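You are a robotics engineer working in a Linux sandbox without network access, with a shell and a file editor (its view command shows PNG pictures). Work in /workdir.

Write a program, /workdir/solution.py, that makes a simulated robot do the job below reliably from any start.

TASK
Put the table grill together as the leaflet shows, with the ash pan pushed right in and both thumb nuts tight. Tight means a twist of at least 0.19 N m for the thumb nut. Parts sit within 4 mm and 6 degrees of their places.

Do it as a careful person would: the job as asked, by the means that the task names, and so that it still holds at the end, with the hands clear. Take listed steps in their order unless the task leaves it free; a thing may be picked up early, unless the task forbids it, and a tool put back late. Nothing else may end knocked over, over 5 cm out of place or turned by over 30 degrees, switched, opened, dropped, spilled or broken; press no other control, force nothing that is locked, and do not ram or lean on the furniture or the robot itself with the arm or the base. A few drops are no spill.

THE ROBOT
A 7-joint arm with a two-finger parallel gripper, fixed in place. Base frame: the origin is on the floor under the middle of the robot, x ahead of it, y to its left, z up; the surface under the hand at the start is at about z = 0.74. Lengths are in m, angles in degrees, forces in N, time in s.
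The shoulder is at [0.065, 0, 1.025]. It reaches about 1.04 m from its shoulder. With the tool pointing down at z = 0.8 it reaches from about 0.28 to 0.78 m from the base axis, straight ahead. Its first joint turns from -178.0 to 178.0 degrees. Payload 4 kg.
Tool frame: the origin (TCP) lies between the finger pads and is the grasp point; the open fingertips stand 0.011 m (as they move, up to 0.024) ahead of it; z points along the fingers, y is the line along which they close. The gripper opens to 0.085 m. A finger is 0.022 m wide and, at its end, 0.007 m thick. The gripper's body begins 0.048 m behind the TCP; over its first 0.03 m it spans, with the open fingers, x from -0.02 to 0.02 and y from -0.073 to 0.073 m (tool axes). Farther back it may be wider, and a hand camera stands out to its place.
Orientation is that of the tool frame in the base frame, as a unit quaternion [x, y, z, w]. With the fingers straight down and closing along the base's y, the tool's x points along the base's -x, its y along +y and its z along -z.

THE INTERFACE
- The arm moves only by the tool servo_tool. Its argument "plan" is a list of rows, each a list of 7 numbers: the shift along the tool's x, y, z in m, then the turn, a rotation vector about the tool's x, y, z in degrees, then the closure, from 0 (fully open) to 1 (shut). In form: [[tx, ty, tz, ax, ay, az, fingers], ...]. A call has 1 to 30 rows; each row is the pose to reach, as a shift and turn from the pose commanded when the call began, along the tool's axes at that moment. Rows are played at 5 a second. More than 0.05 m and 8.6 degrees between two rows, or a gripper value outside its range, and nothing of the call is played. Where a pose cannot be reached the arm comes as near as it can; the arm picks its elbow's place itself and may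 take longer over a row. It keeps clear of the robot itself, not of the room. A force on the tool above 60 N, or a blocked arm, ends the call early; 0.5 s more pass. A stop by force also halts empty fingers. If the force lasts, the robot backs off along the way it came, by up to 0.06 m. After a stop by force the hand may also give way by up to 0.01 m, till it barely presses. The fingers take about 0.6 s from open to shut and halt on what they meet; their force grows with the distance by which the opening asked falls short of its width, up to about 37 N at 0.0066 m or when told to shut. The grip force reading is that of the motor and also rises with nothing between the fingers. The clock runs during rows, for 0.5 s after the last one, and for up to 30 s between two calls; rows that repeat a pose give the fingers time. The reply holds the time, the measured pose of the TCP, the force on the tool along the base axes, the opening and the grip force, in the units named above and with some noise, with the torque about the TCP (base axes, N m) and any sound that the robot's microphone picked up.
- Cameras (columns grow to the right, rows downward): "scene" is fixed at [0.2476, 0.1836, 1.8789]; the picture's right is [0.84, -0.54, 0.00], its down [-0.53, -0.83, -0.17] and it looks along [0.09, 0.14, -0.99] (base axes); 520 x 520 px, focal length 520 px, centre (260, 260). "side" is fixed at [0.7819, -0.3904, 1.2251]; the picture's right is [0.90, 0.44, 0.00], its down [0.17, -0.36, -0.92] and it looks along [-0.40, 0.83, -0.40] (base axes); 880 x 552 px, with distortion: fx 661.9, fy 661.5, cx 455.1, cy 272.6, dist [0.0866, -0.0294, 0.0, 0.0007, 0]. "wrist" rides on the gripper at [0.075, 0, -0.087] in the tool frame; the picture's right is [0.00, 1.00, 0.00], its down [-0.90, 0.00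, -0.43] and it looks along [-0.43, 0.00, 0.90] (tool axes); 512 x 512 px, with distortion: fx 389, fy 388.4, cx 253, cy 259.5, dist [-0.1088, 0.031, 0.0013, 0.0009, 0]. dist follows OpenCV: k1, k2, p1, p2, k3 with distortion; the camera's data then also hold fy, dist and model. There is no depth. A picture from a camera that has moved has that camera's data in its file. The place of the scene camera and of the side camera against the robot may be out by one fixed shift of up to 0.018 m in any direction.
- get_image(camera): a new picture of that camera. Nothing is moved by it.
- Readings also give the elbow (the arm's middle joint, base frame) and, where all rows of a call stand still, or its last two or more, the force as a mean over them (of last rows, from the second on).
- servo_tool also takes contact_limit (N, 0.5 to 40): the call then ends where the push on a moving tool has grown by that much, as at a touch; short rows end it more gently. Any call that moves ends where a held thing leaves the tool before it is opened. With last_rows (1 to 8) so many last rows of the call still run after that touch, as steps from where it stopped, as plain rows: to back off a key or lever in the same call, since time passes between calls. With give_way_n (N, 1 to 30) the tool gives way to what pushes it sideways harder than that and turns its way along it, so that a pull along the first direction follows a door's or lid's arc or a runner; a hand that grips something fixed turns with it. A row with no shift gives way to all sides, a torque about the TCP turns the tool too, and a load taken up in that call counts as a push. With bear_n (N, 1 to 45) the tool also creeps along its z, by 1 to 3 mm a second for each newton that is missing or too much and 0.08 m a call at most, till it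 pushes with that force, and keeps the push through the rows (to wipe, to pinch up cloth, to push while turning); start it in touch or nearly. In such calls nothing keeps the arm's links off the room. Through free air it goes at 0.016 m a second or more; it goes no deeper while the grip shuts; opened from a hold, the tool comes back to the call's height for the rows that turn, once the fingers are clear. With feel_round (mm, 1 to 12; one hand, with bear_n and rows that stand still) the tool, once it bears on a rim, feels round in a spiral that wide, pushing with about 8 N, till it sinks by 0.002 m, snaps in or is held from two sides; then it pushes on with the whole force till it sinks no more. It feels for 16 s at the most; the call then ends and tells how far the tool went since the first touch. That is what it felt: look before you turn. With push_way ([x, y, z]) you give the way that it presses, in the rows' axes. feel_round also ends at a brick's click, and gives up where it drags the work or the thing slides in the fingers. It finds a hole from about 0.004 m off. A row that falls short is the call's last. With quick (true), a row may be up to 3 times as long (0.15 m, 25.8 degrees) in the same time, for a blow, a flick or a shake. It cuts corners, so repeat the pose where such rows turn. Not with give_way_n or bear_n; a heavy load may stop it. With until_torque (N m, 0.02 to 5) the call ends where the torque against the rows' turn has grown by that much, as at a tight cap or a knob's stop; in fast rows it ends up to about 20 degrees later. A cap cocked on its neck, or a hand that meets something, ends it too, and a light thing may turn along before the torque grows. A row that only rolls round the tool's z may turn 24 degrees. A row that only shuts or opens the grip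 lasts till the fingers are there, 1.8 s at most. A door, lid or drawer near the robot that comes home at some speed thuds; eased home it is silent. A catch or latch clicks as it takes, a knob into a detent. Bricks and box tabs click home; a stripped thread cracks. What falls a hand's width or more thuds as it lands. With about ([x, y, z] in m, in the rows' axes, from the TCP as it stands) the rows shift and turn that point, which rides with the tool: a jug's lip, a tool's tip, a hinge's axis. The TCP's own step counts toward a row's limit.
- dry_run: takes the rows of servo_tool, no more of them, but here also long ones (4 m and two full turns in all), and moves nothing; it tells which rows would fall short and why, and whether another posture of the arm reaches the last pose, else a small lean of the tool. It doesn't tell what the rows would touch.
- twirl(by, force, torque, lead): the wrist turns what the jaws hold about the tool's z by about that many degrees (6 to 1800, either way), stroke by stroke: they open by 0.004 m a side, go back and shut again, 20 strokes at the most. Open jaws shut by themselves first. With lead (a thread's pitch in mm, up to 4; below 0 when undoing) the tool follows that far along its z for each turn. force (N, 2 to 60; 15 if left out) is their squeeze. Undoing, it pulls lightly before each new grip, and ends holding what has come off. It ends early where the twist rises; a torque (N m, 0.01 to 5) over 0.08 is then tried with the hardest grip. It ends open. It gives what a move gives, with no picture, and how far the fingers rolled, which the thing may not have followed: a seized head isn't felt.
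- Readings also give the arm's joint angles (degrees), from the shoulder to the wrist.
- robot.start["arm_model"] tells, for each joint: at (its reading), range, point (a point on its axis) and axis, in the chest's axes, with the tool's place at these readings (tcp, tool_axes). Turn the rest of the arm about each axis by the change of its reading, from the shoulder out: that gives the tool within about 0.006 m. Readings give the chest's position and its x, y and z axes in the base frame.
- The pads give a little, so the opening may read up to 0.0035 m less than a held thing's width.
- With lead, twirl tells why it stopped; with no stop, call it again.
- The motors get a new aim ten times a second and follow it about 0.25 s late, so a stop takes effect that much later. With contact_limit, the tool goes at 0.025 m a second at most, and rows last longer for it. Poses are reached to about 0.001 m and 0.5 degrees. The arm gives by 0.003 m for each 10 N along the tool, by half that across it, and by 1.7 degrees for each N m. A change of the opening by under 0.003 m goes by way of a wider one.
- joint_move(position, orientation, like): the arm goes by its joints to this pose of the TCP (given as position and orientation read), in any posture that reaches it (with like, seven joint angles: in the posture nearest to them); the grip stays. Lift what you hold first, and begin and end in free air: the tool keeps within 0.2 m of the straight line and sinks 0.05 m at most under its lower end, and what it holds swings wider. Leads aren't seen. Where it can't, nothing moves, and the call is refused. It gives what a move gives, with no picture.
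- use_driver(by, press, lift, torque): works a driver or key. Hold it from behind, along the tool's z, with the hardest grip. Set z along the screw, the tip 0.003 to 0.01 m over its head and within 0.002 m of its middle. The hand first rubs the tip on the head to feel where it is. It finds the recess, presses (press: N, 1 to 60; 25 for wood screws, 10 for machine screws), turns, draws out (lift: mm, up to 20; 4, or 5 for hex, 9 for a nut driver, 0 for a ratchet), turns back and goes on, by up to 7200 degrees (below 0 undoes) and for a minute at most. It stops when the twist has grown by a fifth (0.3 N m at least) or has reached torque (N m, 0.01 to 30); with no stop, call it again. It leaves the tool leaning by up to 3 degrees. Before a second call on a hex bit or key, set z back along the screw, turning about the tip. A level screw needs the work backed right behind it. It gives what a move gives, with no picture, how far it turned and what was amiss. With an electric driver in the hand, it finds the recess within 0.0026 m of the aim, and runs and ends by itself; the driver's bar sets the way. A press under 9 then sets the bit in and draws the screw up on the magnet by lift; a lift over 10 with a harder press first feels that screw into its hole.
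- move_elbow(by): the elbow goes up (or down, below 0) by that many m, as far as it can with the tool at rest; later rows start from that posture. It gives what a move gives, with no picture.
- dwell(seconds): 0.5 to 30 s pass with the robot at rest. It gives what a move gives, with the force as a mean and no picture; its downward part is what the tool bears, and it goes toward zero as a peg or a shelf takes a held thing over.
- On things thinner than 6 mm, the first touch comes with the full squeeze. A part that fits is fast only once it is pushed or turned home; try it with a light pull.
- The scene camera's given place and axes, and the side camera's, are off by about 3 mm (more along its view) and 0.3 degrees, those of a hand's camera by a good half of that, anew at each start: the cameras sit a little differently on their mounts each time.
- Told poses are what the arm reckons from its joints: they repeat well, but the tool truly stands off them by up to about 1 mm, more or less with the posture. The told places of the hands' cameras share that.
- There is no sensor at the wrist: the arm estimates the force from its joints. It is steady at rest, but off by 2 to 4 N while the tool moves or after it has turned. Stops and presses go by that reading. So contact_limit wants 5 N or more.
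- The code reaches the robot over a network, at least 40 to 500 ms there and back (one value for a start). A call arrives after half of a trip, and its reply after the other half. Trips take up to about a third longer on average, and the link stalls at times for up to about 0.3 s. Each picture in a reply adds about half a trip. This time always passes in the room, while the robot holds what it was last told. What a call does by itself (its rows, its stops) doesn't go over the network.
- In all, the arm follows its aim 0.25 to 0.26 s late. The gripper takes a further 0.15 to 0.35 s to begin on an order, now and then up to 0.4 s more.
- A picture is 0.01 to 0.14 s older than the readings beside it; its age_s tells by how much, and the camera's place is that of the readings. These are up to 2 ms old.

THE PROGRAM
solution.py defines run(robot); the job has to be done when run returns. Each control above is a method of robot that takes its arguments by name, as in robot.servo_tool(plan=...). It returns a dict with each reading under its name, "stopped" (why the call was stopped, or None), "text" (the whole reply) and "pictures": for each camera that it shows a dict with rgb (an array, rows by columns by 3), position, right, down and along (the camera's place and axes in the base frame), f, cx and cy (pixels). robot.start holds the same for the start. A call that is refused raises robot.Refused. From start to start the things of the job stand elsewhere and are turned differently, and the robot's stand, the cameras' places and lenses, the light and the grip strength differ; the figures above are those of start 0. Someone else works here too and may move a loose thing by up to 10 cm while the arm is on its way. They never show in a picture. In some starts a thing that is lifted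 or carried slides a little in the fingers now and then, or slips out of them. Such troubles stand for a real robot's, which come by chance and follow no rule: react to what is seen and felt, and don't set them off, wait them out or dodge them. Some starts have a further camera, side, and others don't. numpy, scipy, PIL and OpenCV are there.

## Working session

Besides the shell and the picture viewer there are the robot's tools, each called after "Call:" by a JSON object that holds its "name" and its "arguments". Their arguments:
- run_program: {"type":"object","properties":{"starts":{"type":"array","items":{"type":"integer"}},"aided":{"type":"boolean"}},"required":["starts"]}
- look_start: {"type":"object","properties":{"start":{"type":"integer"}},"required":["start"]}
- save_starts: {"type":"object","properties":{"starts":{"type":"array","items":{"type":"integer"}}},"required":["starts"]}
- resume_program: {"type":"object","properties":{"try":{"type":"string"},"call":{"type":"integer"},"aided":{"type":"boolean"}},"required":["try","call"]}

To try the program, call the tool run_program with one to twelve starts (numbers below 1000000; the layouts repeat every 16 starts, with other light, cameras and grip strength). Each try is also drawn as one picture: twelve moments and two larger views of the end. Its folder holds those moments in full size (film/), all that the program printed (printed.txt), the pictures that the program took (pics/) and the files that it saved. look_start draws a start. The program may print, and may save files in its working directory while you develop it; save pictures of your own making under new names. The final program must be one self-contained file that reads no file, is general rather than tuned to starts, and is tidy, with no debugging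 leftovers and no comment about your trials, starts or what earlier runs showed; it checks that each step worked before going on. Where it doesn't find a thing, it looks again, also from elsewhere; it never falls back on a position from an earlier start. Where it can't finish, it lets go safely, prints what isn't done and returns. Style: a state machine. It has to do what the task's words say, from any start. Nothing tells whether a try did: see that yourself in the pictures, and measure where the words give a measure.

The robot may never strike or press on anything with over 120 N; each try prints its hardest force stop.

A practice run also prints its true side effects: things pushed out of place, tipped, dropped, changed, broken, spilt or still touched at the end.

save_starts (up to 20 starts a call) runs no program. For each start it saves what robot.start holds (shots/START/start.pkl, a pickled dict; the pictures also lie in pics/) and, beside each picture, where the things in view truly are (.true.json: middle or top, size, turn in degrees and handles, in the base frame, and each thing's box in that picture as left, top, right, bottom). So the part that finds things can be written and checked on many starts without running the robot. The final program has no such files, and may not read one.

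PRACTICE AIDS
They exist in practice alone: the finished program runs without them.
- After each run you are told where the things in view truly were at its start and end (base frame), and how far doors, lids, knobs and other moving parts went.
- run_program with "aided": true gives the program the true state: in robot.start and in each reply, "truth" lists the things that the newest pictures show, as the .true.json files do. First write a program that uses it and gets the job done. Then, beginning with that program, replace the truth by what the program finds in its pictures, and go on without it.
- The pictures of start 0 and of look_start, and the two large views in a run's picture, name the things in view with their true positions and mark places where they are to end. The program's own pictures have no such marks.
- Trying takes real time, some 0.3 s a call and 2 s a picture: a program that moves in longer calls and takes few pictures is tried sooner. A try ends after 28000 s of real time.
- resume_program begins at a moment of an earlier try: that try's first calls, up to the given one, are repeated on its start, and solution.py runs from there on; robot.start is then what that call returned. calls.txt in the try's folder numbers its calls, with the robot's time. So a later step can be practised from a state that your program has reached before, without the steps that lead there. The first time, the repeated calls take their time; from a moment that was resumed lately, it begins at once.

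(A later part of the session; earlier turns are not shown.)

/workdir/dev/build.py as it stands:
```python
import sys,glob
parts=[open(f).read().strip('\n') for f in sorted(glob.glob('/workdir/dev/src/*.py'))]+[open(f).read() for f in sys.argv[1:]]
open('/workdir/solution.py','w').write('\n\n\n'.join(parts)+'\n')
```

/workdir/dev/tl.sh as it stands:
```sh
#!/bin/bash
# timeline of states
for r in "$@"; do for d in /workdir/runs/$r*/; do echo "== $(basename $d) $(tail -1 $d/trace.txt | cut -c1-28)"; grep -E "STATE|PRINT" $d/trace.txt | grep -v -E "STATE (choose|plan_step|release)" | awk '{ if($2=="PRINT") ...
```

```bash
cd /workdir/dev; cat src/c_vision.py src/c_vision2.py
```

```text
# ----------------------------------------------------------------------- vision

class Optics:
    """What is learnt about the hand camera: the error of its mount and its colour cast."""

    def __init__(self):
        self.mount_error = np.zeros(6)
        self.casts = []


class View:
    """A picture of the hand camera with the pose that the tool had."""

    def __init__(self, picture, tool, width, optics):
        axes = np.array([picture["right"], picture["down"], picture["along"]]).T
        self.told = frame(Rotation.from_matrix(axes).as_matrix(), picture["position"])
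        self.tool, self.optics = tool, optics
        self.fingers = hand_shape(round(max(width, 0) / MM), False)
        self.focal = np.array([picture["f"], picture.get("fy", picture["f"])])
        self.centre = np.array([picture["cx"], picture["cy"]])
        self.lens = np.array(picture.get("dist", np.zeros(5)), float)
        self.image = cv2.GaussianBlur(picture["rgb"].astype(np.float32) + 25, (0, 0), 0.7)
        self.size = np.array(self.image.shape[1::-1])
        self.grain = max(np.sqrt(np.median((np.diff(np.log(self.image), axis=1) ** 2).mean(2))), 0.004)
        colours = self.image[::4, ::4].reshape(-1, 3)
        self.white = np.median(colours[colours.sum(1) >= np.percentile(colours.sum(1), 82)], axis=0)
        optics.casts.append(np.log(self.white[0] / self.white[2]))

    @property
    def camera(self):
        return self.told @ twist(self.optics.mount_error)

    def pixels(self, points):
        """Where points, given in the camera's frame, fall in the picture."""
        flat = np.clip(points[..., :2] / np.maximum(points[..., 2:], 1e-3), -1.1, 1.1)
        x, y = flat[..., 0], flat[..., 1]
        k1, k2, p1, p2, k3 = self.lens
        r = x * x + y * y
        radial = 1 + r * (k1 + r * (k2 + r * k3))
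        return np.stack([x * radial + 2 * p1 * x * y + p2 * (r + 2 * x * x),
                         y * radial + 2 * p2 * x * y + p1 * (r + 2 * y * y)], -1) * self.focal + self.centre

    def sees(self, pose, points, blockers=()):
        """Which points of a thing are in the picture and not behind anything."""
        pixels = self.pixels(moved(inv(self.camera) @ pose, points))
        seen = ((pixels > 4) & (pixels < self.size - 5)).all(1)
        for shape, place in [(self.fingers, self.tool), *blockers]:
            eye = moved(inv(place), self.camera[:3, 3])
            seen[seen] = ~shape.hides(moved(inv(place) @ pose, points[seen]), eye)
        return seen

    def layers(self):
        """Edge directions (three channels), darkness, warmth, and what the fingers leave free."""
        free = np.ones(self.size[::-1], np.float32)
        for corners in moved(inv(self.camera) @ self.tool, self.fingers.corners):
            cv2.fillConvexPoly(free, cv2.convexHull(self.pixels(corners).astype(np.int32)), 0)
        free = cv2.erode(free, np.ones((7, 7)), borderValue=0)
        light, warmth = np.log(self.image.mean(2)), np.log(self.image[..., 0] / self.image[..., 2])
        cast = min(np.log(self.white[0] / self.white[2]), np.percentile(self.optics.casts, 40) + 0.05)
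        warmth = np.clip((warmth - cast - 0.15) / 0.25, 0, 1)
        dark = np.clip((np.log(self.white.mean()) - light - 0.6) / 0.4, 0, 1) * (1 - warmth)
        dx, dy = cv2.Sobel(light, -1, 1, 0, scale=1 / 8), cv2.Sobel(light, -1, 0, 1, scale=1 / 8)
        ridge = cv2.Canny((4000 * dx).astype(np.int16), (4000 * dy).astype(np.int16), 30, 30, L2gradient=True) > 0
        blur = 0.003 * self.focal[0] / (1.15 * (self.camera[2, 3] - TABLE))
        edges = np.dstack([dx * dx, dx * dy, dy * dy]) * (2.5 * blur * ridge / (dx * dx + dy * dy + 0.0005))[..., None]
        layers = np.dstack([edges, dark, warmth, np.ones_like(free)]) * free[..., None]
        return cv2.GaussianBlur(layers.astype(np.float32), (0, 0), blur)


def sample(image, pixels):
    return cv2.remap(image, pixels.astype(np.float32), None, cv2.INTER_LINEAR)


class Edges:
    """The edges that a thing should show in a view, and what the picture has across them."""

    def __init__(self, view, shape, pose, about, blockers, reach):
        points, drawn = shape.outline(moved(inv(pose), view.camera[:3, 3]))
        drawn[drawn] = view.sees(pose, points[drawn], [(shape, pose), *blockers])
        relative = inv(view.camera) @ pose
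        points = moved(relative, points[drawn])
        pixels = view.pixels(points)
        along = view.pixels(points + shape.tangents[drawn] @ relative[:3, :3].T * MM) - pixels
        along = unit(along)
        normal = along[:, ::-1] * [-1, 1]
        pull = np.c_[normal, -(normal * points[:, :2]).sum(1) / points[:, 2]] * view.focal[0] / points[:, 2:]
        self.by_mount = -np.c_[pull, np.cross(points, pull)]
        relative = inv(about) @ view.camera
        pull = pull @ relative[:3, :3].T
        self.by_pose = np.c_[pull, np.cross(moved(relative, points), pull)]
        self.offsets = np.arange(-2 * reach, 2 * reach + 1) / 2
        self.drawn, self.pixels = drawn, pixels
        self.strength = self.contrast = np.zeros((len(pixels), len(self.offsets)))
        if len(pixels):
            steps = np.arange(-2 * reach - 1, 2 * reach + 2)[:, None] / 2
            across = pixels[:, None] + steps * normal[:, None]
            profile = sum(sample(view.image, across + side * along[:, None]) for side in (-1.5, 0, 1.5)) / 3
            inside = ((across > 1) & (across < view.size - 2)).all(2)[:, 1:-1]
            self.strength = inside * np.sqrt(((profile[:, 2:] - profile[:, :-2]) ** 2).mean(2))
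            self.contrast = self.strength / np.maximum(profile[:, 1:-1].mean(2), 25) / view.grain

    def peaks(self):
        """How clear an edge is at each offset, from 0 to 1."""
        strength = np.pad(self.strength, ((0, 0), (1, 1)), constant_values=np.inf)
        peaked = (self.strength >= strength[:, 2:]) & (self.strength >= strength[:, :-2])
        excess = np.maximum(self.contrast - 1.2, 0)
        return peaked * excess / (excess + 2.5)

    def nearest(self):
        """The offset of each point's likeliest edge, and how clear that edge is."""
        peaks = self.peaks()
        rows = np.arange(len(peaks))
        best = (peaks * np.exp(-(self.offsets / self.offsets[-1]) ** 2)).argmax(1).clip(1, peaks.shape[1] - 2)
        before, at, after = (self.strength[rows, best + k] for k in (-1, 0, 1))
        fine = 0.25 * (before - after) / np.minimum(before - 2 * at + after, -1e-6)
        return self.offsets[best] + np.clip(fine, -0.3, 0.3), peaks[rows, best]


def spread(x, y, z, roll, pitch, yaw):
    """How unsure a pose is, from millimetres and degrees."""
    return np.r_[np.array([x, y, z]) * MM, np.radians([roll, pitch, yaw])] + 1e-7


def scan(edges, unsure):
    """Tries steps in the three least known directions; gives the one that meets most edges."""
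    slopes = np.vstack([e.by_pose for e in edges])
    ranges = 2 * unsure * np.percentile(np.abs(slopes), 90, axis=0)
    counts = np.clip(np.round(ranges / 1.2), 0, 10).astype(int) * (ranges >= np.sort(ranges)[-3])
    steps = np.array(list(itertools.product(*(np.arange(-n, n + 1) / max(n, 1) for n in counts))))
    blur = max(1.5, 1.1 * (ranges / np.maximum(counts, 1))[counts > 0].max(initial=0))
    offsets = np.arange(2 * len(edges[0].offsets) - 1) - len(edges[0].offsets) + 1
    bell = np.exp(-0.5 * (offsets / blur) ** 2)
    peaks = np.vstack([e.peaks() for e in edges])
    width = peaks.shape[1]
    votes = np.max([peaks[:, k:k + 1] * bell[width - 1 - k:2 * width - 1 - k] for k in range(width)], 0)
    votes -= votes.mean(1, keepdims=True)
    kept = np.linspace(0, len(votes) - 1, min(len(votes), 600)).astype(int)
    places = np.clip(np.rint(2 * (steps * 2 * unsure) @ slopes[kept].T + width // 2), 0, width - 1).astype(int)
    scores = votes[kept, places].mean(1) * np.exp(-0.12 * (steps ** 2).sum(1))
    return steps[scores.argmax()] * 2 * unsure


class Match:
    """A shape fitted to the edges in some views, starting from a guess of its pose.

    The guess is unsure by a spread in the frame `about` (else in its own). With a
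    mount spread, the error of the camera's mount is fitted too and corrected.
    """

    def __init__(self, shape, guess, views, unsure, about=None, blockers=(), mount_spread=None):
        self.pose, self.quality, self.count = guess, 0.0, 0
        handle = np.eye(4) if about is None else inv(guess) @ about

        def edges_within(reach):
            return [Edges(view, shape, self.pose, self.pose @ handle, blockers, reach) for view in views]

        def move_by(step):
            self.pose = self.pose @ handle @ twist(step) @ inv(handle)

        for share in (1.0, 0.3):
            slopes = np.vstack([e.by_pose for e in edges_within(1)])
            if len(slopes) < 8:
                return
            reach = np.percentile(norm(2 * share * unsure * slopes, axis=1), 90)
            if reach > 2:
                move_by(scan(edges_within(int(min(reach + 2, 40))), share * unsure))
        priors = np.r_[unsure, np.full(6, 1e-9) if mount_spread is None else mount_spread]
        for reach in (3, 3, 2, 2):
            edges = edges_within(reach)
            slopes = np.vstack([np.c_[e.by_pose, e.by_mount] for e in edges]) * priors
            offsets, clarity = np.hstack([e.nearest() for e in edges])
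            if len(offsets) < 8:
                return
            drift = np.r_[untwist(inv(guess @ handle) @ self.pose @ handle),
                          np.zeros(6) if mount_spread is None else views[0].optics.mount_error] / priors
            step = np.zeros(12)
            for _ in range(6):
                weights = clarity / (1 + ((offsets - slopes @ step) / (0.35 * reach)) ** 2) ** 2
                normal = slopes.T @ (slopes * weights[:, None]) * 0.5 + np.eye(12)
                step = np.linalg.solve(normal, slopes.T @ (weights * offsets) * 0.5 - drift)
            move_by(step[:6] * unsure)
            views[0].optics.mount_error += step[6:] * priors[6:]
        hits = clarity * (np.abs(offsets - slopes @ step) < 0.9)
        axes = np.hstack([np.abs(shape.tangents[e.drawn]).argmax(1) for e in edges])
        counts = np.bincount(axes)
        self.quality = np.average(np.bincount(axes, hits) / np.maximum(counts, 1), weights=counts ** 0.4)
        self.count = len(hits)


def calibrate_mount(shape, pose, views):
    """Learns the camera's true mount from views of a thing on the table, taken from several sides."""
    error = views[0].optics.mount_error
    for unsure in (3.5, 1.5):
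        slopes, offsets = [np.eye(5) * 0.02], [np.zeros(5)]
        matches = [Match(shape, pose, [view], spread(unsure, unsure, unsure, 0, 0, 0.3 * unsure)) for view in views]
        for view, match in zip(views, matches):
            weight = match.quality ** 2 * np.array([1, 1, 0.5])
            slopes.append(weight[:, None] * np.c_[np.eye(3)[:, :2], -view.camera[:3, :3]])
            offsets.append(weight * (match.pose - pose)[:3, 3])
        step = np.linalg.lstsq(np.vstack(slopes), np.hstack(offsets))[0]
        error[:3] += step[2:]
        pose = shift(*step[:2]) @ pose @ turn("z", np.median([yaw_of(inv(pose) @ match.pose) for match in matches]))
    for _ in range(3):
        match = Match(shape, pose, views, spread(0.5, 0.5, 0, 0, 0, 0.2), mount_spread=spread(2, 2, 4, 0.2, 0.2, 0.2))
        pose = match.pose
    return match
# ---------------------------------------------------------------- finding things

CELL = 4 * MM
UP = np.array([0.0, 0.0, 1.0])


class Chart:
    """Views laid onto level planes and averaged: only what is at that height stays sharp.

    `cover` holds the corners of upright blocks that hide what is behind them.
    """

    def __init__(self, views, low, high, cover=()):
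        self.views, self.low, self.cover, self.levels = views, np.array(low), cover, {}
        self.cells = np.dstack(np.meshgrid(*(np.arange(a, b, CELL) for a, b in zip(low, high))))

    def uncovered(self, eye, z):
        mask = np.ones(self.cells.shape[:2], np.float32)
        for corners in self.cover:
            if corners[:, 2].max() > z:
                stretch = (eye[2] - z) / np.maximum(eye[2] - np.maximum(corners[:, 2:], z), 0.01)
                shadow = (eye[:2] + (corners[:, :2] - eye[:2]) * stretch - self.low) / CELL
                cv2.fillConvexPoly(mask, cv2.convexHull(np.rint(shadow).astype(np.int32)), 0)
        return mask[..., None]

    def level(self, height):
        """Per cell: the edge's doubled direction (two channels), darkness, warmth and how well it is seen."""
        if height not in self.levels:
            points = np.dstack([self.cells, np.full(self.cells.shape[:2], TABLE + height)]).astype(np.float32)
            total = 0.0
            for view in self.views:
                relative = inv(view.camera).astype(np.float32)
                local = cv2.transform(points, relative[:3])
                pixels = view.pixels(local).astype(np.float32)
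                xx, xy, yy, dark, warmth, free = sample(view.layers, pixels).transpose(2, 0, 1)
                (u_y, v_y), (u_x, v_x) = (slope.transpose(2, 0, 1) for slope in np.gradient(pixels, axis=(0, 1)))
                u, v = u_x + 1j * u_y, v_x + 1j * v_y
                edge = xx * u * u + 2 * xy * u * v + yy * v * v
                size = xx * np.abs(u) ** 2 + 2 * xy * (u * v.conj()).real + yy * np.abs(v) ** 2
                edge *= np.minimum(xx + yy, 1) / (size + 1e-6)
                nearness = (0.16 / (local ** 2).sum(2, keepdims=True)) ** 2
                layers = np.dstack([edge.real, edge.imag, dark, warmth, free]) * nearness
                total = total + layers * self.uncovered(view.camera[:3, 3], TABLE + height)
            total = (total / (total[..., 4:] + 0.02)).astype(np.float32)
            self.levels[height] = total[..., :4].copy(), total[..., 4].copy()
        return self.levels[height]

    def off_floor(self):
        """Which cells are not part of a wide wooden surface."""
        layers, seen = self.level(0)
        return cv2.blur(layers[..., 3], (37, 37)) < 0.5 * cv2.blur(seen, (37, 37))

    def bare(self):
        """Which cells are seen to be bare table, with some room round them."""
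        layers, seen = self.level(0)
        return cv2.erode(seen - layers[..., 2] - layers[..., 3], np.ones((13, 13))) > 0.6

    def scores(self, stencil, yaw):
        """How well the stencil, turned by yaw, suits each cell."""
        rows, columns = self.cells.shape[:2]
        margin = int(reach_of(stencil) / CELL) + 2
        total = np.zeros((rows + 2 * margin, columns + 2 * margin), np.float32)
        for height, weight, points in stencil:
            weight = np.r_[turn("z", 2 * yaw)[:2, :2] @ weight[:2], weight[2:]]
            layer = cv2.transform(self.level(height)[0], weight[None])
            for x, y in margin - np.rint(points @ turn("z", yaw)[:2, :2].T / CELL).astype(int):
                total[y:y + rows, x:x + columns] += layer
        return total[margin:-margin, margin:-margin].copy()

    def search(self, stencil, count, turns=360, allowed=True):
        """The likeliest few level poses of a stencil, as pairs of score and pose."""
        steps = max(1, round(np.radians(turns) * reach_of(stencil) / 0.012))
        found = []
        for yaw in np.arange(steps) * turns / steps:
            scores = self.scores(stencil, yaw) * np.float32(allowed)
            peaks = np.flatnonzero((scores == cv2.dilate(scores, np.ones((5, 5)))) & (scores > 0.1))
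            for peak in peaks[np.argsort(-scores.flat[peaks])[:count]]:
                found.append((scores.flat[peak], self.cells.reshape(-1, 2)[peak], yaw))
        kept = []
        for score, place, yaw in sorted(found, key=lambda entry: -entry[0]):
            if len(kept) < count and all(
                    norm(place - other) > 0.012 or abs(wrap((yaw - turned) * 360 / turns)) > 50
                    for _, other, turned in kept):
                kept.append((score, place, yaw))
        return [(score, on_table(*place, yaw)) for score, place, yaw in kept]


def reach_of(stencil):
    return max(norm(points, axis=1).max() for _, _, points in stencil)


def grouped(points, weights, most):
    """A stencil: some of the points, in groups of one height and one weight per channel."""
    kept = np.random.default_rng(0).permutation(len(points))[:most]
    keys = np.c_[np.round(points[:, 2] / 0.006) * 0.006, np.round(weights, 1)][kept] + 0.0
    return [(key[0], key[1:] / len(kept), points[kept][(keys == key).all(1), :2])
            for key in np.unique(keys, axis=0)]


def along(tangents):
    """Weights that answer to edges along level tangents."""
    doubled = -(tangents[:, 0] + 1j * tangents[:, 1]) ** 2
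    return np.c_[doubled.real, doubled.imag, np.zeros((len(tangents), 2))]


@functools.lru_cache(maxsize=None)
def stencil_of(shape):
    """How a shape looks from above."""
    points, drawn = shape.outline(9 * UP)
    drawn &= ~shape.hides(points, 9 * UP) & (np.abs(shape.tangents[:, 2]) < 0.1)
    drawn &= (shape.first + shape.second)[:, 2] > 0
    edges, tangents = points[drawn], shape.tangents[drawn]
    bands = np.round(edges[:, 2] / 0.006)
    usual = (bands[:, None] == bands).mean(1) > 0.07
    upright = np.abs(tangents[:, 0]) > 0.7
    stencil = [group for chosen in (upright, ~upright) for group in grouped(
        edges[usual & chosen], along(tangents[usual & chosen]) * (0.25 + 0.5 * chosen[usual].mean()),
        round(40 + 60 * chosen[usual].mean()))]
    levels = np.array([height for height, _, _ in stencil])

    low, high = shape.corners.min(1), shape.corners.max(1)
    spans = (np.arange(a - 0.02, b + 0.02, 0.002) for a, b in zip(low.min(0)[:2], high.max(0)[:2]))
    cells = np.array(list(itertools.product(*spans)))
    outside = np.maximum(low[:, :2] - cells[:, None], cells[:, None] - high[:, :2]).max(2)
    tops = np.where(outside < -0.002, high[:, 2], -1)
    paints, heights = np.array(shape.paints)[tops.argmax(1)], tops.max(1)
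    cells = np.c_[cells, levels[np.abs(heights[:, None] - levels).argmin(1)]]
    ring = (outside.min(1) > 0.012) & (outside.min(1) < 0.02)
    dark, warm = (heights > 0) & (paints == "black"), (heights > 0) & np.isin(paints, ("wood", "brass"))
    for chosen, tint in ((ring, (-0.3, -0.4)), (dark, (0.4, 0)), (warm, (-0.2, 0.4)), ((heights > 0) & ~warm, (0, -0.3))):
        stencil += grouped(cells[chosen], np.tile((0, 0, *tint), (chosen.sum(), 1)), 30)
    return stencil
```

```bash
cd /workdir/dev; python3 build.py x_debug.py x_exp.py
```

```text
(no output)
```

Call:
{"name": "run_program", "arguments": {"starts": [48,50,51,53,58,62], "aided": true}}

```text
start 48: the program ran to its end; ended at 528 s after 251 calls; force stops 0; side effects: none; picture: runs/017_start48/film.png
truly, at the start (base frame, m): grill fire box middle [0.439, 0.482, 0.801], turned -57.0 degrees; ash pan middle [0.621, 0.26, 0.754], turned 125.0 degrees; coal grate middle [0.156, 0.596, 0.753], turned -46.0 degrees; cooking grid middle [0.211, 0.744, 0.754], turned -36.0 degrees; wind shield middle [0.738, 0.431, 0.787], turned 121.0 degrees; fire brick middle [0.015, 0.653, 0.763], turned 148.0 degrees; grill handle middle [0.085, 0.501, 0.752], turned 117.0 degrees; fire brick middle [0.42, 0.148, 0.763], turned -72.0 degrees; grill handle middle [0.526, 0.104, 0.752], turned -79.0 degrees; thumb nut middle [0.318, 0.319, 0.748], turned -144.0 degrees; thumb nut middle [0.442, 0.25, 0.748], turned -139.0 degrees
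truly, at the end (base frame, m): grill fire box middle [0.438, 0.481, 0.801], turned -58.0 degrees; ash pan middle [0.621, 0.26, 0.754], turned 125.0 degrees; coal grate middle [0.157, 0.595, 0.753], turned -46.0 degrees; cooking grid middle [0.211, 0.744, 0.754], turned -36.0 degrees; wind shield middle [0.697, 0.466, 0.758], turned -2.0 degrees; fire brick middle [0.48, 0.405, 0.813], turned -57.0 degrees; grill handle middle [0.085, 0.501, 0.752], turned 117.0 degrees; fire brick middle [0.419, 0.175, 0.763], turned -140.0 degrees; grill handle middle [0.526, 0.104, 0.752], turned -79.0 degrees; thumb nut middle [0.318, 0.319, 0.748], turned -144.0 degrees; thumb nut middle [0.442, 0.25, 0.748], turned -139.0 degrees
line_up: dropped
fetch: the fire brick is not in the fingers
fetch: the coal grate is not in the fingers
line_up: dropped
fetch: the wind shield is not in the fingers
plan_righting: the wind shield has toppled out of reach
plan_righting: the wind shield has toppled out of reach
plan_righting: the wind shield has toppled out of reach
plan_righting: the wind shield has toppled out of reach
plan_righting: the wind shield has toppled out of reach
Not done: wind shield, thumb nut

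start 50: the program ran to its end; ended at 489 s after 252 calls; force stops 0; side effects: none; picture: runs/017_start50/film.png
truly, at the start (base frame, m): grill fire box middle [0.407, 0.536, 0.801], turned 132.0 degrees; ash pan middle [0.539, 0.303, 0.754], turned 45.0 degrees; coal grate middle [0.128, 0.644, 0.753], turned -45.0 degrees; cooking grid middle [0.158, 0.828, 0.754], turned 124.0 degrees; wind shield middle [0.717, 0.073, 0.787], turned 126.0 degrees; fire brick middle [-0.027, 0.788, 0.763], turned -149.0 degrees; grill handle middle [0.082, 0.516, 0.752], turned 118.0 degrees; fire brick middle [0.455, 0.117, 0.763], turned 177.0 degrees; grill handle middle [0.34, 0.374, 0.752], turned 73.0 degrees; thumb nut middle [0.275, 0.514, 0.748], turned 126.0 degrees; thumb nut middle [0.423, 0.261, 0.748], turned -80.0 degrees
truly, at the end (base frame, m): grill fire box middle [0.385, 0.426, 0.801], turned 33.0 degrees; ash pan middle [0.539, 0.303, 0.754], turned 45.0 degrees; coal grate middle [0.128, 0.644, 0.753], turned -45.0 degrees; cooking grid middle [0.158, 0.828, 0.754], turned 124.0 degrees; wind shield middle [0.361, 0.462, 0.862], turned 33.0 degrees; fire brick middle [-0.027, 0.788, 0.763], turned -149.0 degrees; grill handle middle [0.082, 0.516, 0.752], turned 118.0 degrees; fire brick middle [0.461, 0.469, 0.813], turned -147.0 degrees; grill handle middle [0.206, 0.422, 0.752], turned 120.0 degrees; thumb nut middle [0.256, 0.523, 0.748], turned 126.0 degrees; thumb nut middle [0.418, 0.286, 0.748], turned -65.0 degrees; table grill leaflet middle [0.445, 0.822, 0.873], turned -48.0 degrees
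line_up: dropped
line_up: dropped
line_up: dropped
line_up: dropped
line_up: dropped
line_up: dropped
line_up: dropped
The grill is put together.

start 51: the program ran to its end; ended at 438 s after 243 calls; force stops 0; side effects: none; picture: runs/017_start51/film.png
truly, at the start (base frame, m): grill fire box middle [0.393, 0.388, 0.801], turned -46.0 degrees; ash pan middle [0.597, 0.154, 0.754], turned -11.0 degrees; coal grate middle [0.107, 0.591, 0.753], turned -35.0 degrees; cooking grid middle [0.193, 0.741, 0.754], turned 142.0 degrees; wind shield middle [0.754, 0.389, 0.787], turned 137.0 degrees; fire brick middle [-0.04, 0.649, 0.763], turned 112.0 degrees; grill handle middle [0.023, 0.48, 0.752], turned 22.0 degrees; fire brick middle [0.468, 0.093, 0.763], turned -148.0 degrees; grill handle middle [0.252, 0.286, 0.752], turned 35.0 degrees; thumb nut middle [0.144, 0.424, 0.748], turned 147.0 degrees; thumb nut middle [0.339, 0.251, 0.748], turned 105.0 degrees
truly, at the end (base frame, m): grill fire box middle [0.451, 0.42, 0.801], turned -16.0 degrees; ash pan middle [0.597, 0.154, 0.754], turned -11.0 degrees; coal grate middle [0.107, 0.591, 0.753], turned -35.0 degrees; cooking grid middle [0.193, 0.741, 0.754], turned 142.0 degrees; wind shield middle [0.462, 0.461, 0.862], turned -16.0 degrees; fire brick middle [-0.04, 0.649, 0.763], turned 112.0 degrees; grill handle middle [0.023, 0.48, 0.752], turned 22.0 degrees; fire brick middle [0.534, 0.394, 0.813], turned -16.0 degrees; grill handle middle [0.252, 0.286, 0.752], turned 35.0 degrees; thumb nut middle [0.134, 0.423, 0.753], turned -81.0 degrees; thumb nut middle [0.339, 0.251, 0.748], turned 105.0 degrees
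line_up: dropped
line_up: dropped
line_up: dropped
line_up: dropped
line_up: dropped
line_up: dropped
line_up: dropped
The grill is put together.

start 53: the program ran to its end; ended at 294 s after 102 calls; force stops 0; side effects: none; picture: runs/017_start53/film.png
truly, at the start (base frame, m): grill fire box middle [0.551, 0.154, 0.801], turned 176.0 degrees; ash pan middle [0.586, -0.176, 0.754], turned -14.0 degrees; coal grate middle [0.551, 0.424, 0.753], turned -86.0 degrees; cooking grid middle [0.683, 0.411, 0.754], turned -90.0 degrees; wind shield middle [0.739, -0.101, 0.787], turned 105.0 degrees; fire brick middle [0.453, 0.619, 0.763], turned 10.0 degrees; grill handle middle [0.422, 0.463, 0.752], turned 135.0 degrees; fire brick middle [0.376, 0.007, 0.763], turned -7.0 degrees; grill handle middle [0.425, -0.179, 0.752], turned -73.0 degrees; thumb nut middle [0.595, 0.275, 0.748], turned 71.0 degrees; thumb nut middle [0.565, 0.015, 0.748], turned -179.0 degrees
truly, at the end (base frame, m): grill fire box middle [0.551, 0.154, 0.801], turned 176.0 degrees; ash pan middle [0.586, -0.176, 0.754], turned -14.0 degrees; coal grate middle [0.551, 0.424, 0.753], turned -86.0 degrees; cooking grid middle [0.683, 0.411, 0.754], turned -90.0 degrees; wind shield middle [0.739, -0.101, 0.787], turned 105.0 degrees; fire brick middle [0.453, 0.619, 0.763], turned 10.0 degrees; grill handle middle [0.422, 0.463, 0.752], turned 135.0 degrees; fire brick middle [0.47, 0.156, 0.84], turned -5.0 degrees; grill handle middle [0.425, -0.179, 0.752], turned -73.0 degrees; thumb nut middle [0.595, 0.275, 0.748], turned 71.0 degrees; thumb nut middle [0.565, 0.015, 0.748], turned -179.0 degrees
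line_up: dropped
line_up: the fire brick is not in the fingers
plan_step: the fire brick is out of reach
plan_step: the fire brick is out of reach
plan_step: the fire brick is out of reach
plan_step: the fire brick is out of reach
plan_step: the fire brick is out of reach
Not done: fire brick, wind shield, thumb nut

start 58: the program ran to its end; ended at 723 s after 357 calls; force stops 0; side effects: none; picture: runs/017_start58/film.png
truly, at the start (base frame, m): grill fire box middle [0.586, 0.409, 0.801], turned 35.0 degrees; ash pan middle [0.63, 0.133, 0.754], turned -36.0 degrees; coal grate middle [0.234, 0.521, 0.753], turned -66.0 degrees; cooking grid middle [0.366, 0.629, 0.754], turned -30.0 degrees; wind shield middle [0.845, 0.298, 0.787], turned -123.0 degrees; fire brick middle [0.361, 0.408, 0.763], turned 138.0 degrees; grill handle middle [0.074, 0.635, 0.752], turned 66.0 degrees; fire brick middle [0.743, -0.025, 0.763], turned 141.0 degrees; grill handle middle [0.385, 0.265, 0.752], turned 45.0 degrees; thumb nut middle [0.3, 0.332, 0.748], turned -127.0 degrees; thumb nut middle [0.428, 0.146, 0.748], turned 70.0 degrees
truly, at the end (base frame, m): grill fire box middle [0.467, 0.32, 0.801], turned 15.0 degrees; ash pan middle [0.63, 0.133, 0.754], turned -36.0 degrees; coal grate middle [0.234, 0.521, 0.753], turned -66.0 degrees; cooking grid middle [0.366, 0.629, 0.754], turned -30.0 degrees; wind shield middle [0.455, 0.359, 0.862], turned 15.0 degrees; fire brick middle [0.361, 0.408, 0.763], turned 138.0 degrees; grill handle middle [0.074, 0.635, 0.752], turned 66.0 degrees; fire brick middle [0.552, 0.339, 0.813], turned -164.0 degrees; grill handle middle [0.7, 0.253, 0.752], turned 140.0 degrees; thumb nut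 middle [0.3, 0.332, 0.748], turned -127.0 degrees; thumb nut middle [0.428, 0.146, 0.748], turned 70.0 degrees; table grill leaflet middle [0.499, 0.789, 0.873], turned -47.0 degrees
line_up: dropped
line_up: dropped
Not done: wind shield, thumb nut

start 62: the program ran to its end; ended at 435 s after 230 calls; force stops 0; side effects: none; picture: runs/017_start62/film.png
truly, at the start (base frame, m): grill fire box middle [0.359, 0.35, 0.801], turned 49.0 degrees; ash pan middle [0.547, 0.175, 0.754], turned -48.0 degrees; coal grate middle [0.081, 0.495, 0.753], turned -67.0 degrees; cooking grid middle [0.323, 0.633, 0.754], turned 125.0 degrees; wind shield middle [0.696, 0.401, 0.787], turned -163.0 degrees; fire brick middle [0.214, 0.509, 0.763], turned -131.0 degrees; grill handle middle [0.053, 0.709, 0.752], turned -33.0 degrees; fire brick middle [0.734, 0.182, 0.763], turned 165.0 degrees; grill handle middle [0.478, 0.028, 0.752], turned -66.0 degrees; thumb nut middle [0.2, 0.438, 0.748], turned 86.0 degrees; thumb nut middle [0.369, 0.189, 0.748], turned 109.0 degrees
truly, at the end (base frame, m): grill fire box middle [0.359, 0.35, 0.801], turned 49.0 degrees; ash pan middle [0.547, 0.175, 0.754], turned -48.0 degrees; coal grate middle [0.081, 0.495, 0.753], turned -67.0 degrees; cooking grid middle [0.323, 0.633, 0.754], turned 125.0 degrees; wind shield middle [0.33, 0.378, 0.862], turned 49.0 degrees; fire brick middle [0.418, 0.412, 0.813], turned -131.0 degrees; grill handle middle [0.053, 0.709, 0.752], turned -33.0 degrees; fire brick middle [0.734, 0.182, 0.763], turned 165.0 degrees; grill handle middle [0.478, 0.028, 0.752], turned -66.0 degrees; thumb nut middle [0.24, 0.52, 0.748], turned 154.0 degrees; thumb nut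 middle [0.369, 0.189, 0.748], turned 109.0 degrees; table grill leaflet middle [0.458, 0.769, 0.873], turned -45.0 degrees
line_up: dropped
line_up: dropped
line_up: dropped
line_up: dropped
line_up: dropped
line_up: dropped
line_up: dropped
fetch: the fingers did not close on the part
The grill is put together.
```

```bash
cd /workdir/dev; ls ../runs | tail -7; ./tl.sh 017
```

```text
016_start55
017_start48
017_start50
017_start51
017_start53
017_start58
017_start62
== 017_start48  528.2 END real 607 cpu 105
[None] 0:survey 18:calibrate 46:take_stock 46:arrange [brick] 46:fetch 
  !!87.2  DROP fire brick 0

  !!91.2  line_up: dropped
91:recover 94:seek 100:plan_righting 100:fetch 119:set_aside 132:plan_righting 132:fetch 142:plan_righting 142:fetch 162:set_aside 175:plan_righting 175:fetch 193:set_aside 208:fetch 
  !!226.8  fetch: the fire brick is not in the fingers
226:recover 229:seek 236:plan_righting [grate] 236:fetch 
  !!257.2  fetch: the coal grate is not in the fingers
257:recover 260:seek 268:plan_righting [brick] 268:fetch 287:set_aside 300:plan_righting 300:fetch 322:set_aside 336:plan_righting 336:fetch 354:set_aside 367:fetch 387:line_up 396:lower_in 404:inspect [shield] 406:fetch 
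  !!421.9  DROP wind shield 0.07

  !!426.5  line_up: dropped
426:recover 429:seek 432:plan_righting 432:fetch 454:set_aside 469:fetch 
  !!487.5  fetch: the wind shield is not in the fingers
487:recover 490:seek 497:plan_righting 
  !!497.2  plan_righting: the wind shield has toppled out of reach
497:recover 500:seek 503:plan_righting 
  !!503.4  plan_righting: the wind shield has toppled out of reach
503:recover 507:seek 509:plan_righting 
  !!509.8  plan_righting: the wind shield has toppled out of reach
509:recover 513:seek 516:plan_righting 
  !!516.1  plan_righting: the wind shield has toppled out of reach
516:recover 520:seek 522:plan_righting 
  !!522.3  plan_righting: the wind shield has toppled out of reach
522:give_up 
  !!522.3  Not done: wind shield, thumb nut

== 017_start50  489.1 END real 505 cpu 64
[None] 0:survey 21:calibrate 51:take_stock 51:arrange [handle] 51:fetch 95:set_aside 108:arrange 108:slide_box [box] 160:arrange [brick] 160:fetch 
  !!180.7  DROP fire brick 0

  !!185.1  line_up: dropped
185:recover 188:seek 194:fetch 210:line_up 220:lower_in 228:inspect [shield] 230:fetch 
  !!247.4  DROP wind shield 0

  !!251.8  line_up: dropped
251:recover 255:seek 260:fetch 279:line_up 290:lower_in 295:back_out 298:line_up 302:lower_in 310:inspect [nut] 312:fetch 
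  !!327.4  DROP thumb nut 0.02

  !!331.9  line_up: dropped
331:recover 335:seek 341:fetch 
  !!357.1  DROP thumb nut 0.04

  !!362.0  line_up: dropped
362:recover 365:seek 371:fetch 
  !!387.2  DROP thumb nut 0.07

  !!392.1  line_up: dropped
392:recover 395:seek 401:fetch 
  !!415.6  DROP thumb nut 0

  !!420.1  line_up: dropped
420:recover 423:seek 429:fetch 
  !!444.7  DROP thumb nut 0.07

  !!449.6  line_up: dropped
449:recover 453:seek 458:fetch 473:set_aside 487:finish 
  !!489.1  The grill is put together.

== 017_start51  438.3 END real 460 cpu 62
[None] 0:survey 22:calibrate 50:take_stock 50:arrange 50:slide_box [box] 108:arrange [brick] 108:fetch 
  !!127.5  DROP fire brick 0.02

  !!131.6  line_up: dropped
131:recover 134:seek 141:fetch 159:line_up 171:lower_in 180:inspect [shield] 181:fetch 
  !!198.0  DROP wind shield 0.02

  !!202.2  line_up: dropped
202:recover 205:seek 209:fetch 229:line_up 241:lower_in 246:back_out 249:line_up 252:lower_in 260:inspect [nut] 262:fetch 
  !!278.4  DROP thumb nut 0

  !!282.3  line_up: dropped
282:recover 285:seek 291:fetch 
  !!310.0  DROP thumb nut 0.02

  !!314.3  line_up: dropped
314:recover 317:seek 322:fetch 
  !!337.1  DROP thumb nut 0.04

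  !!341.6  line_up: dropped
341:recover 345:seek 350:fetch 
  !!366.2  DROP thumb nut 0.02

  !!370.6  line_up: dropped
370:recover 373:seek 379:fetch 
  !!394.0  DROP thumb nut 0

  !!398.4  line_up: dropped
398:recover 401:seek 407:fetch 423:set_aside 436:finish 
  !!438.3  The grill is put together.

== 017_start53  294.1 END real 395 cpu 126
[None] 0:survey 19:calibrate 50:take_stock 50:arrange [brick] 50:fetch 
  !!96.6  DROP fire brick 0.07

  !!101.9  line_up: dropped
101:recover 106:seek 109:fetch 127:line_up 137:lower_in 139:back_out 141:line_up 
  !!141.2  line_up: the fire brick is not in the fingers
141:recover 145:seek 
  !!187.4  plan_step: the fire brick is out of reach
187:recover 209:seek 
  !!218.1  plan_step: the fire brick is out of reach
218:recover 233:seek 
  !!236.3  plan_step: the fire brick is out of reach
236:recover 253:seek 
  !!256.4  plan_step: the fire brick is out of reach
256:recover 273:seek 
  !!275.8  plan_step: the fire brick is out of reach
275:give_up 
  !!275.8  Not done: fire brick, wind shield, thumb nut

== 017_start58  723.0 END real 903 cpu 113
[None] 0:survey 26:calibrate 54:take_stock 54:arrange [handle] 54:fetch 103:set_aside 126:arrange 126:slide_box [box] 168:arrange [brick] 168:fetch 
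  !!189.1  DROP fire brick 0

  !!193.8  line_up: dropped
193:recover 197:seek 201:fetch 220:line_up 229:lower_in 237:inspect [shield] 239:fetch 258:set_aside 274:fetch 
  !!292.3  DROP wind shield 0

  !!296.8  line_up: dropped
296:recover 300:seek 309:plan_righting 309:fetch 332:set_aside 347:plan_righting 347:fetch 364:set_aside 380:fetch 400:line_up 411:lower_in 414:back_out 416:line_up 419:lower_in 423:back_out 425:line_up 428:lower_in 432:back_out 433:line_up 437:lower_in 441:back_out 442:line_up 444:lower_in 447:back_out 449:line_up 451:lower_in 454:back_out 456:set_aside 478:fetch 494:line_up 508:lower_in 511:back_out 512:line_up 515:lower_in 518:back_out 520:line_up 523:lower_in 527:back_out 528:line_up 532:lower_in 535:back_out 536:line_up 540:lower_in 543:back_out 545:line_up 548:lower_in 552:back_out 553:set_aside 574:fetch 588:line_up 601:lower_in 605:back_out 606:line_up 608:lower_in 611:back_out 613:line_up 615:lower_in 618:back_out 620:line_up 621:lower_in 625:back_out 627:line_up 630:lower_in 634:back_out 635:line_up 638:lower_in 642:back_out 643:set_aside 664:fetch 676:line_up 689:lower_in 692:back_out 694:line_up 698:lower_in 701:back_out 703:line_up 706:lower_in 710:back_out 711:line_up 715:lower_in 718:give_up 
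  !!718.8  Not done: wind shield, thumb nut

== 017_start62  435.1 END real 494 cpu 66
[None] 0:survey 22:calibrate 50:take_stock 50:arrange [brick] 50:fetch 
  !!95.8  DROP fire brick 0

  !!99.8  line_up: dropped
99:recover 102:seek 106:fetch 121:line_up 128:lower_in 136:inspect [shield] 137:fetch 
  !!155.1  DROP wind shield 0.04

  !!159.6  line_up: dropped
159:recover 162:seek 169:plan_righting 169:fetch 193:set_aside 210:fetch 227:line_up 237:lower_in 245:inspect [nut] 247:fetch 
  !!260.8  DROP thumb nut 0.07

  !!265.7  line_up: dropped
265:recover 269:seek 274:fetch 
  !!288.4  DROP thumb nut 0.07

  !!293.0  line_up: dropped
293:recover 296:seek 301:fetch 
  !!316.2  DROP thumb nut 0

  !!320.3  line_up: dropped
320:recover 323:seek 329:fetch 
  !!343.5  DROP thumb nut 0.07

  !!348.0  line_up: dropped
348:recover 351:seek 357:fetch 
  !!371.6  DROP thumb nut 0.02

  !!376.2  line_up: dropped
376:recover 379:seek 385:fetch 
  !!397.4  fetch: the fingers did not close on the part
397:recover 400:seek 406:fetch 420:set_aside 433:finish 
  !!435.1  The grill is put together.
```

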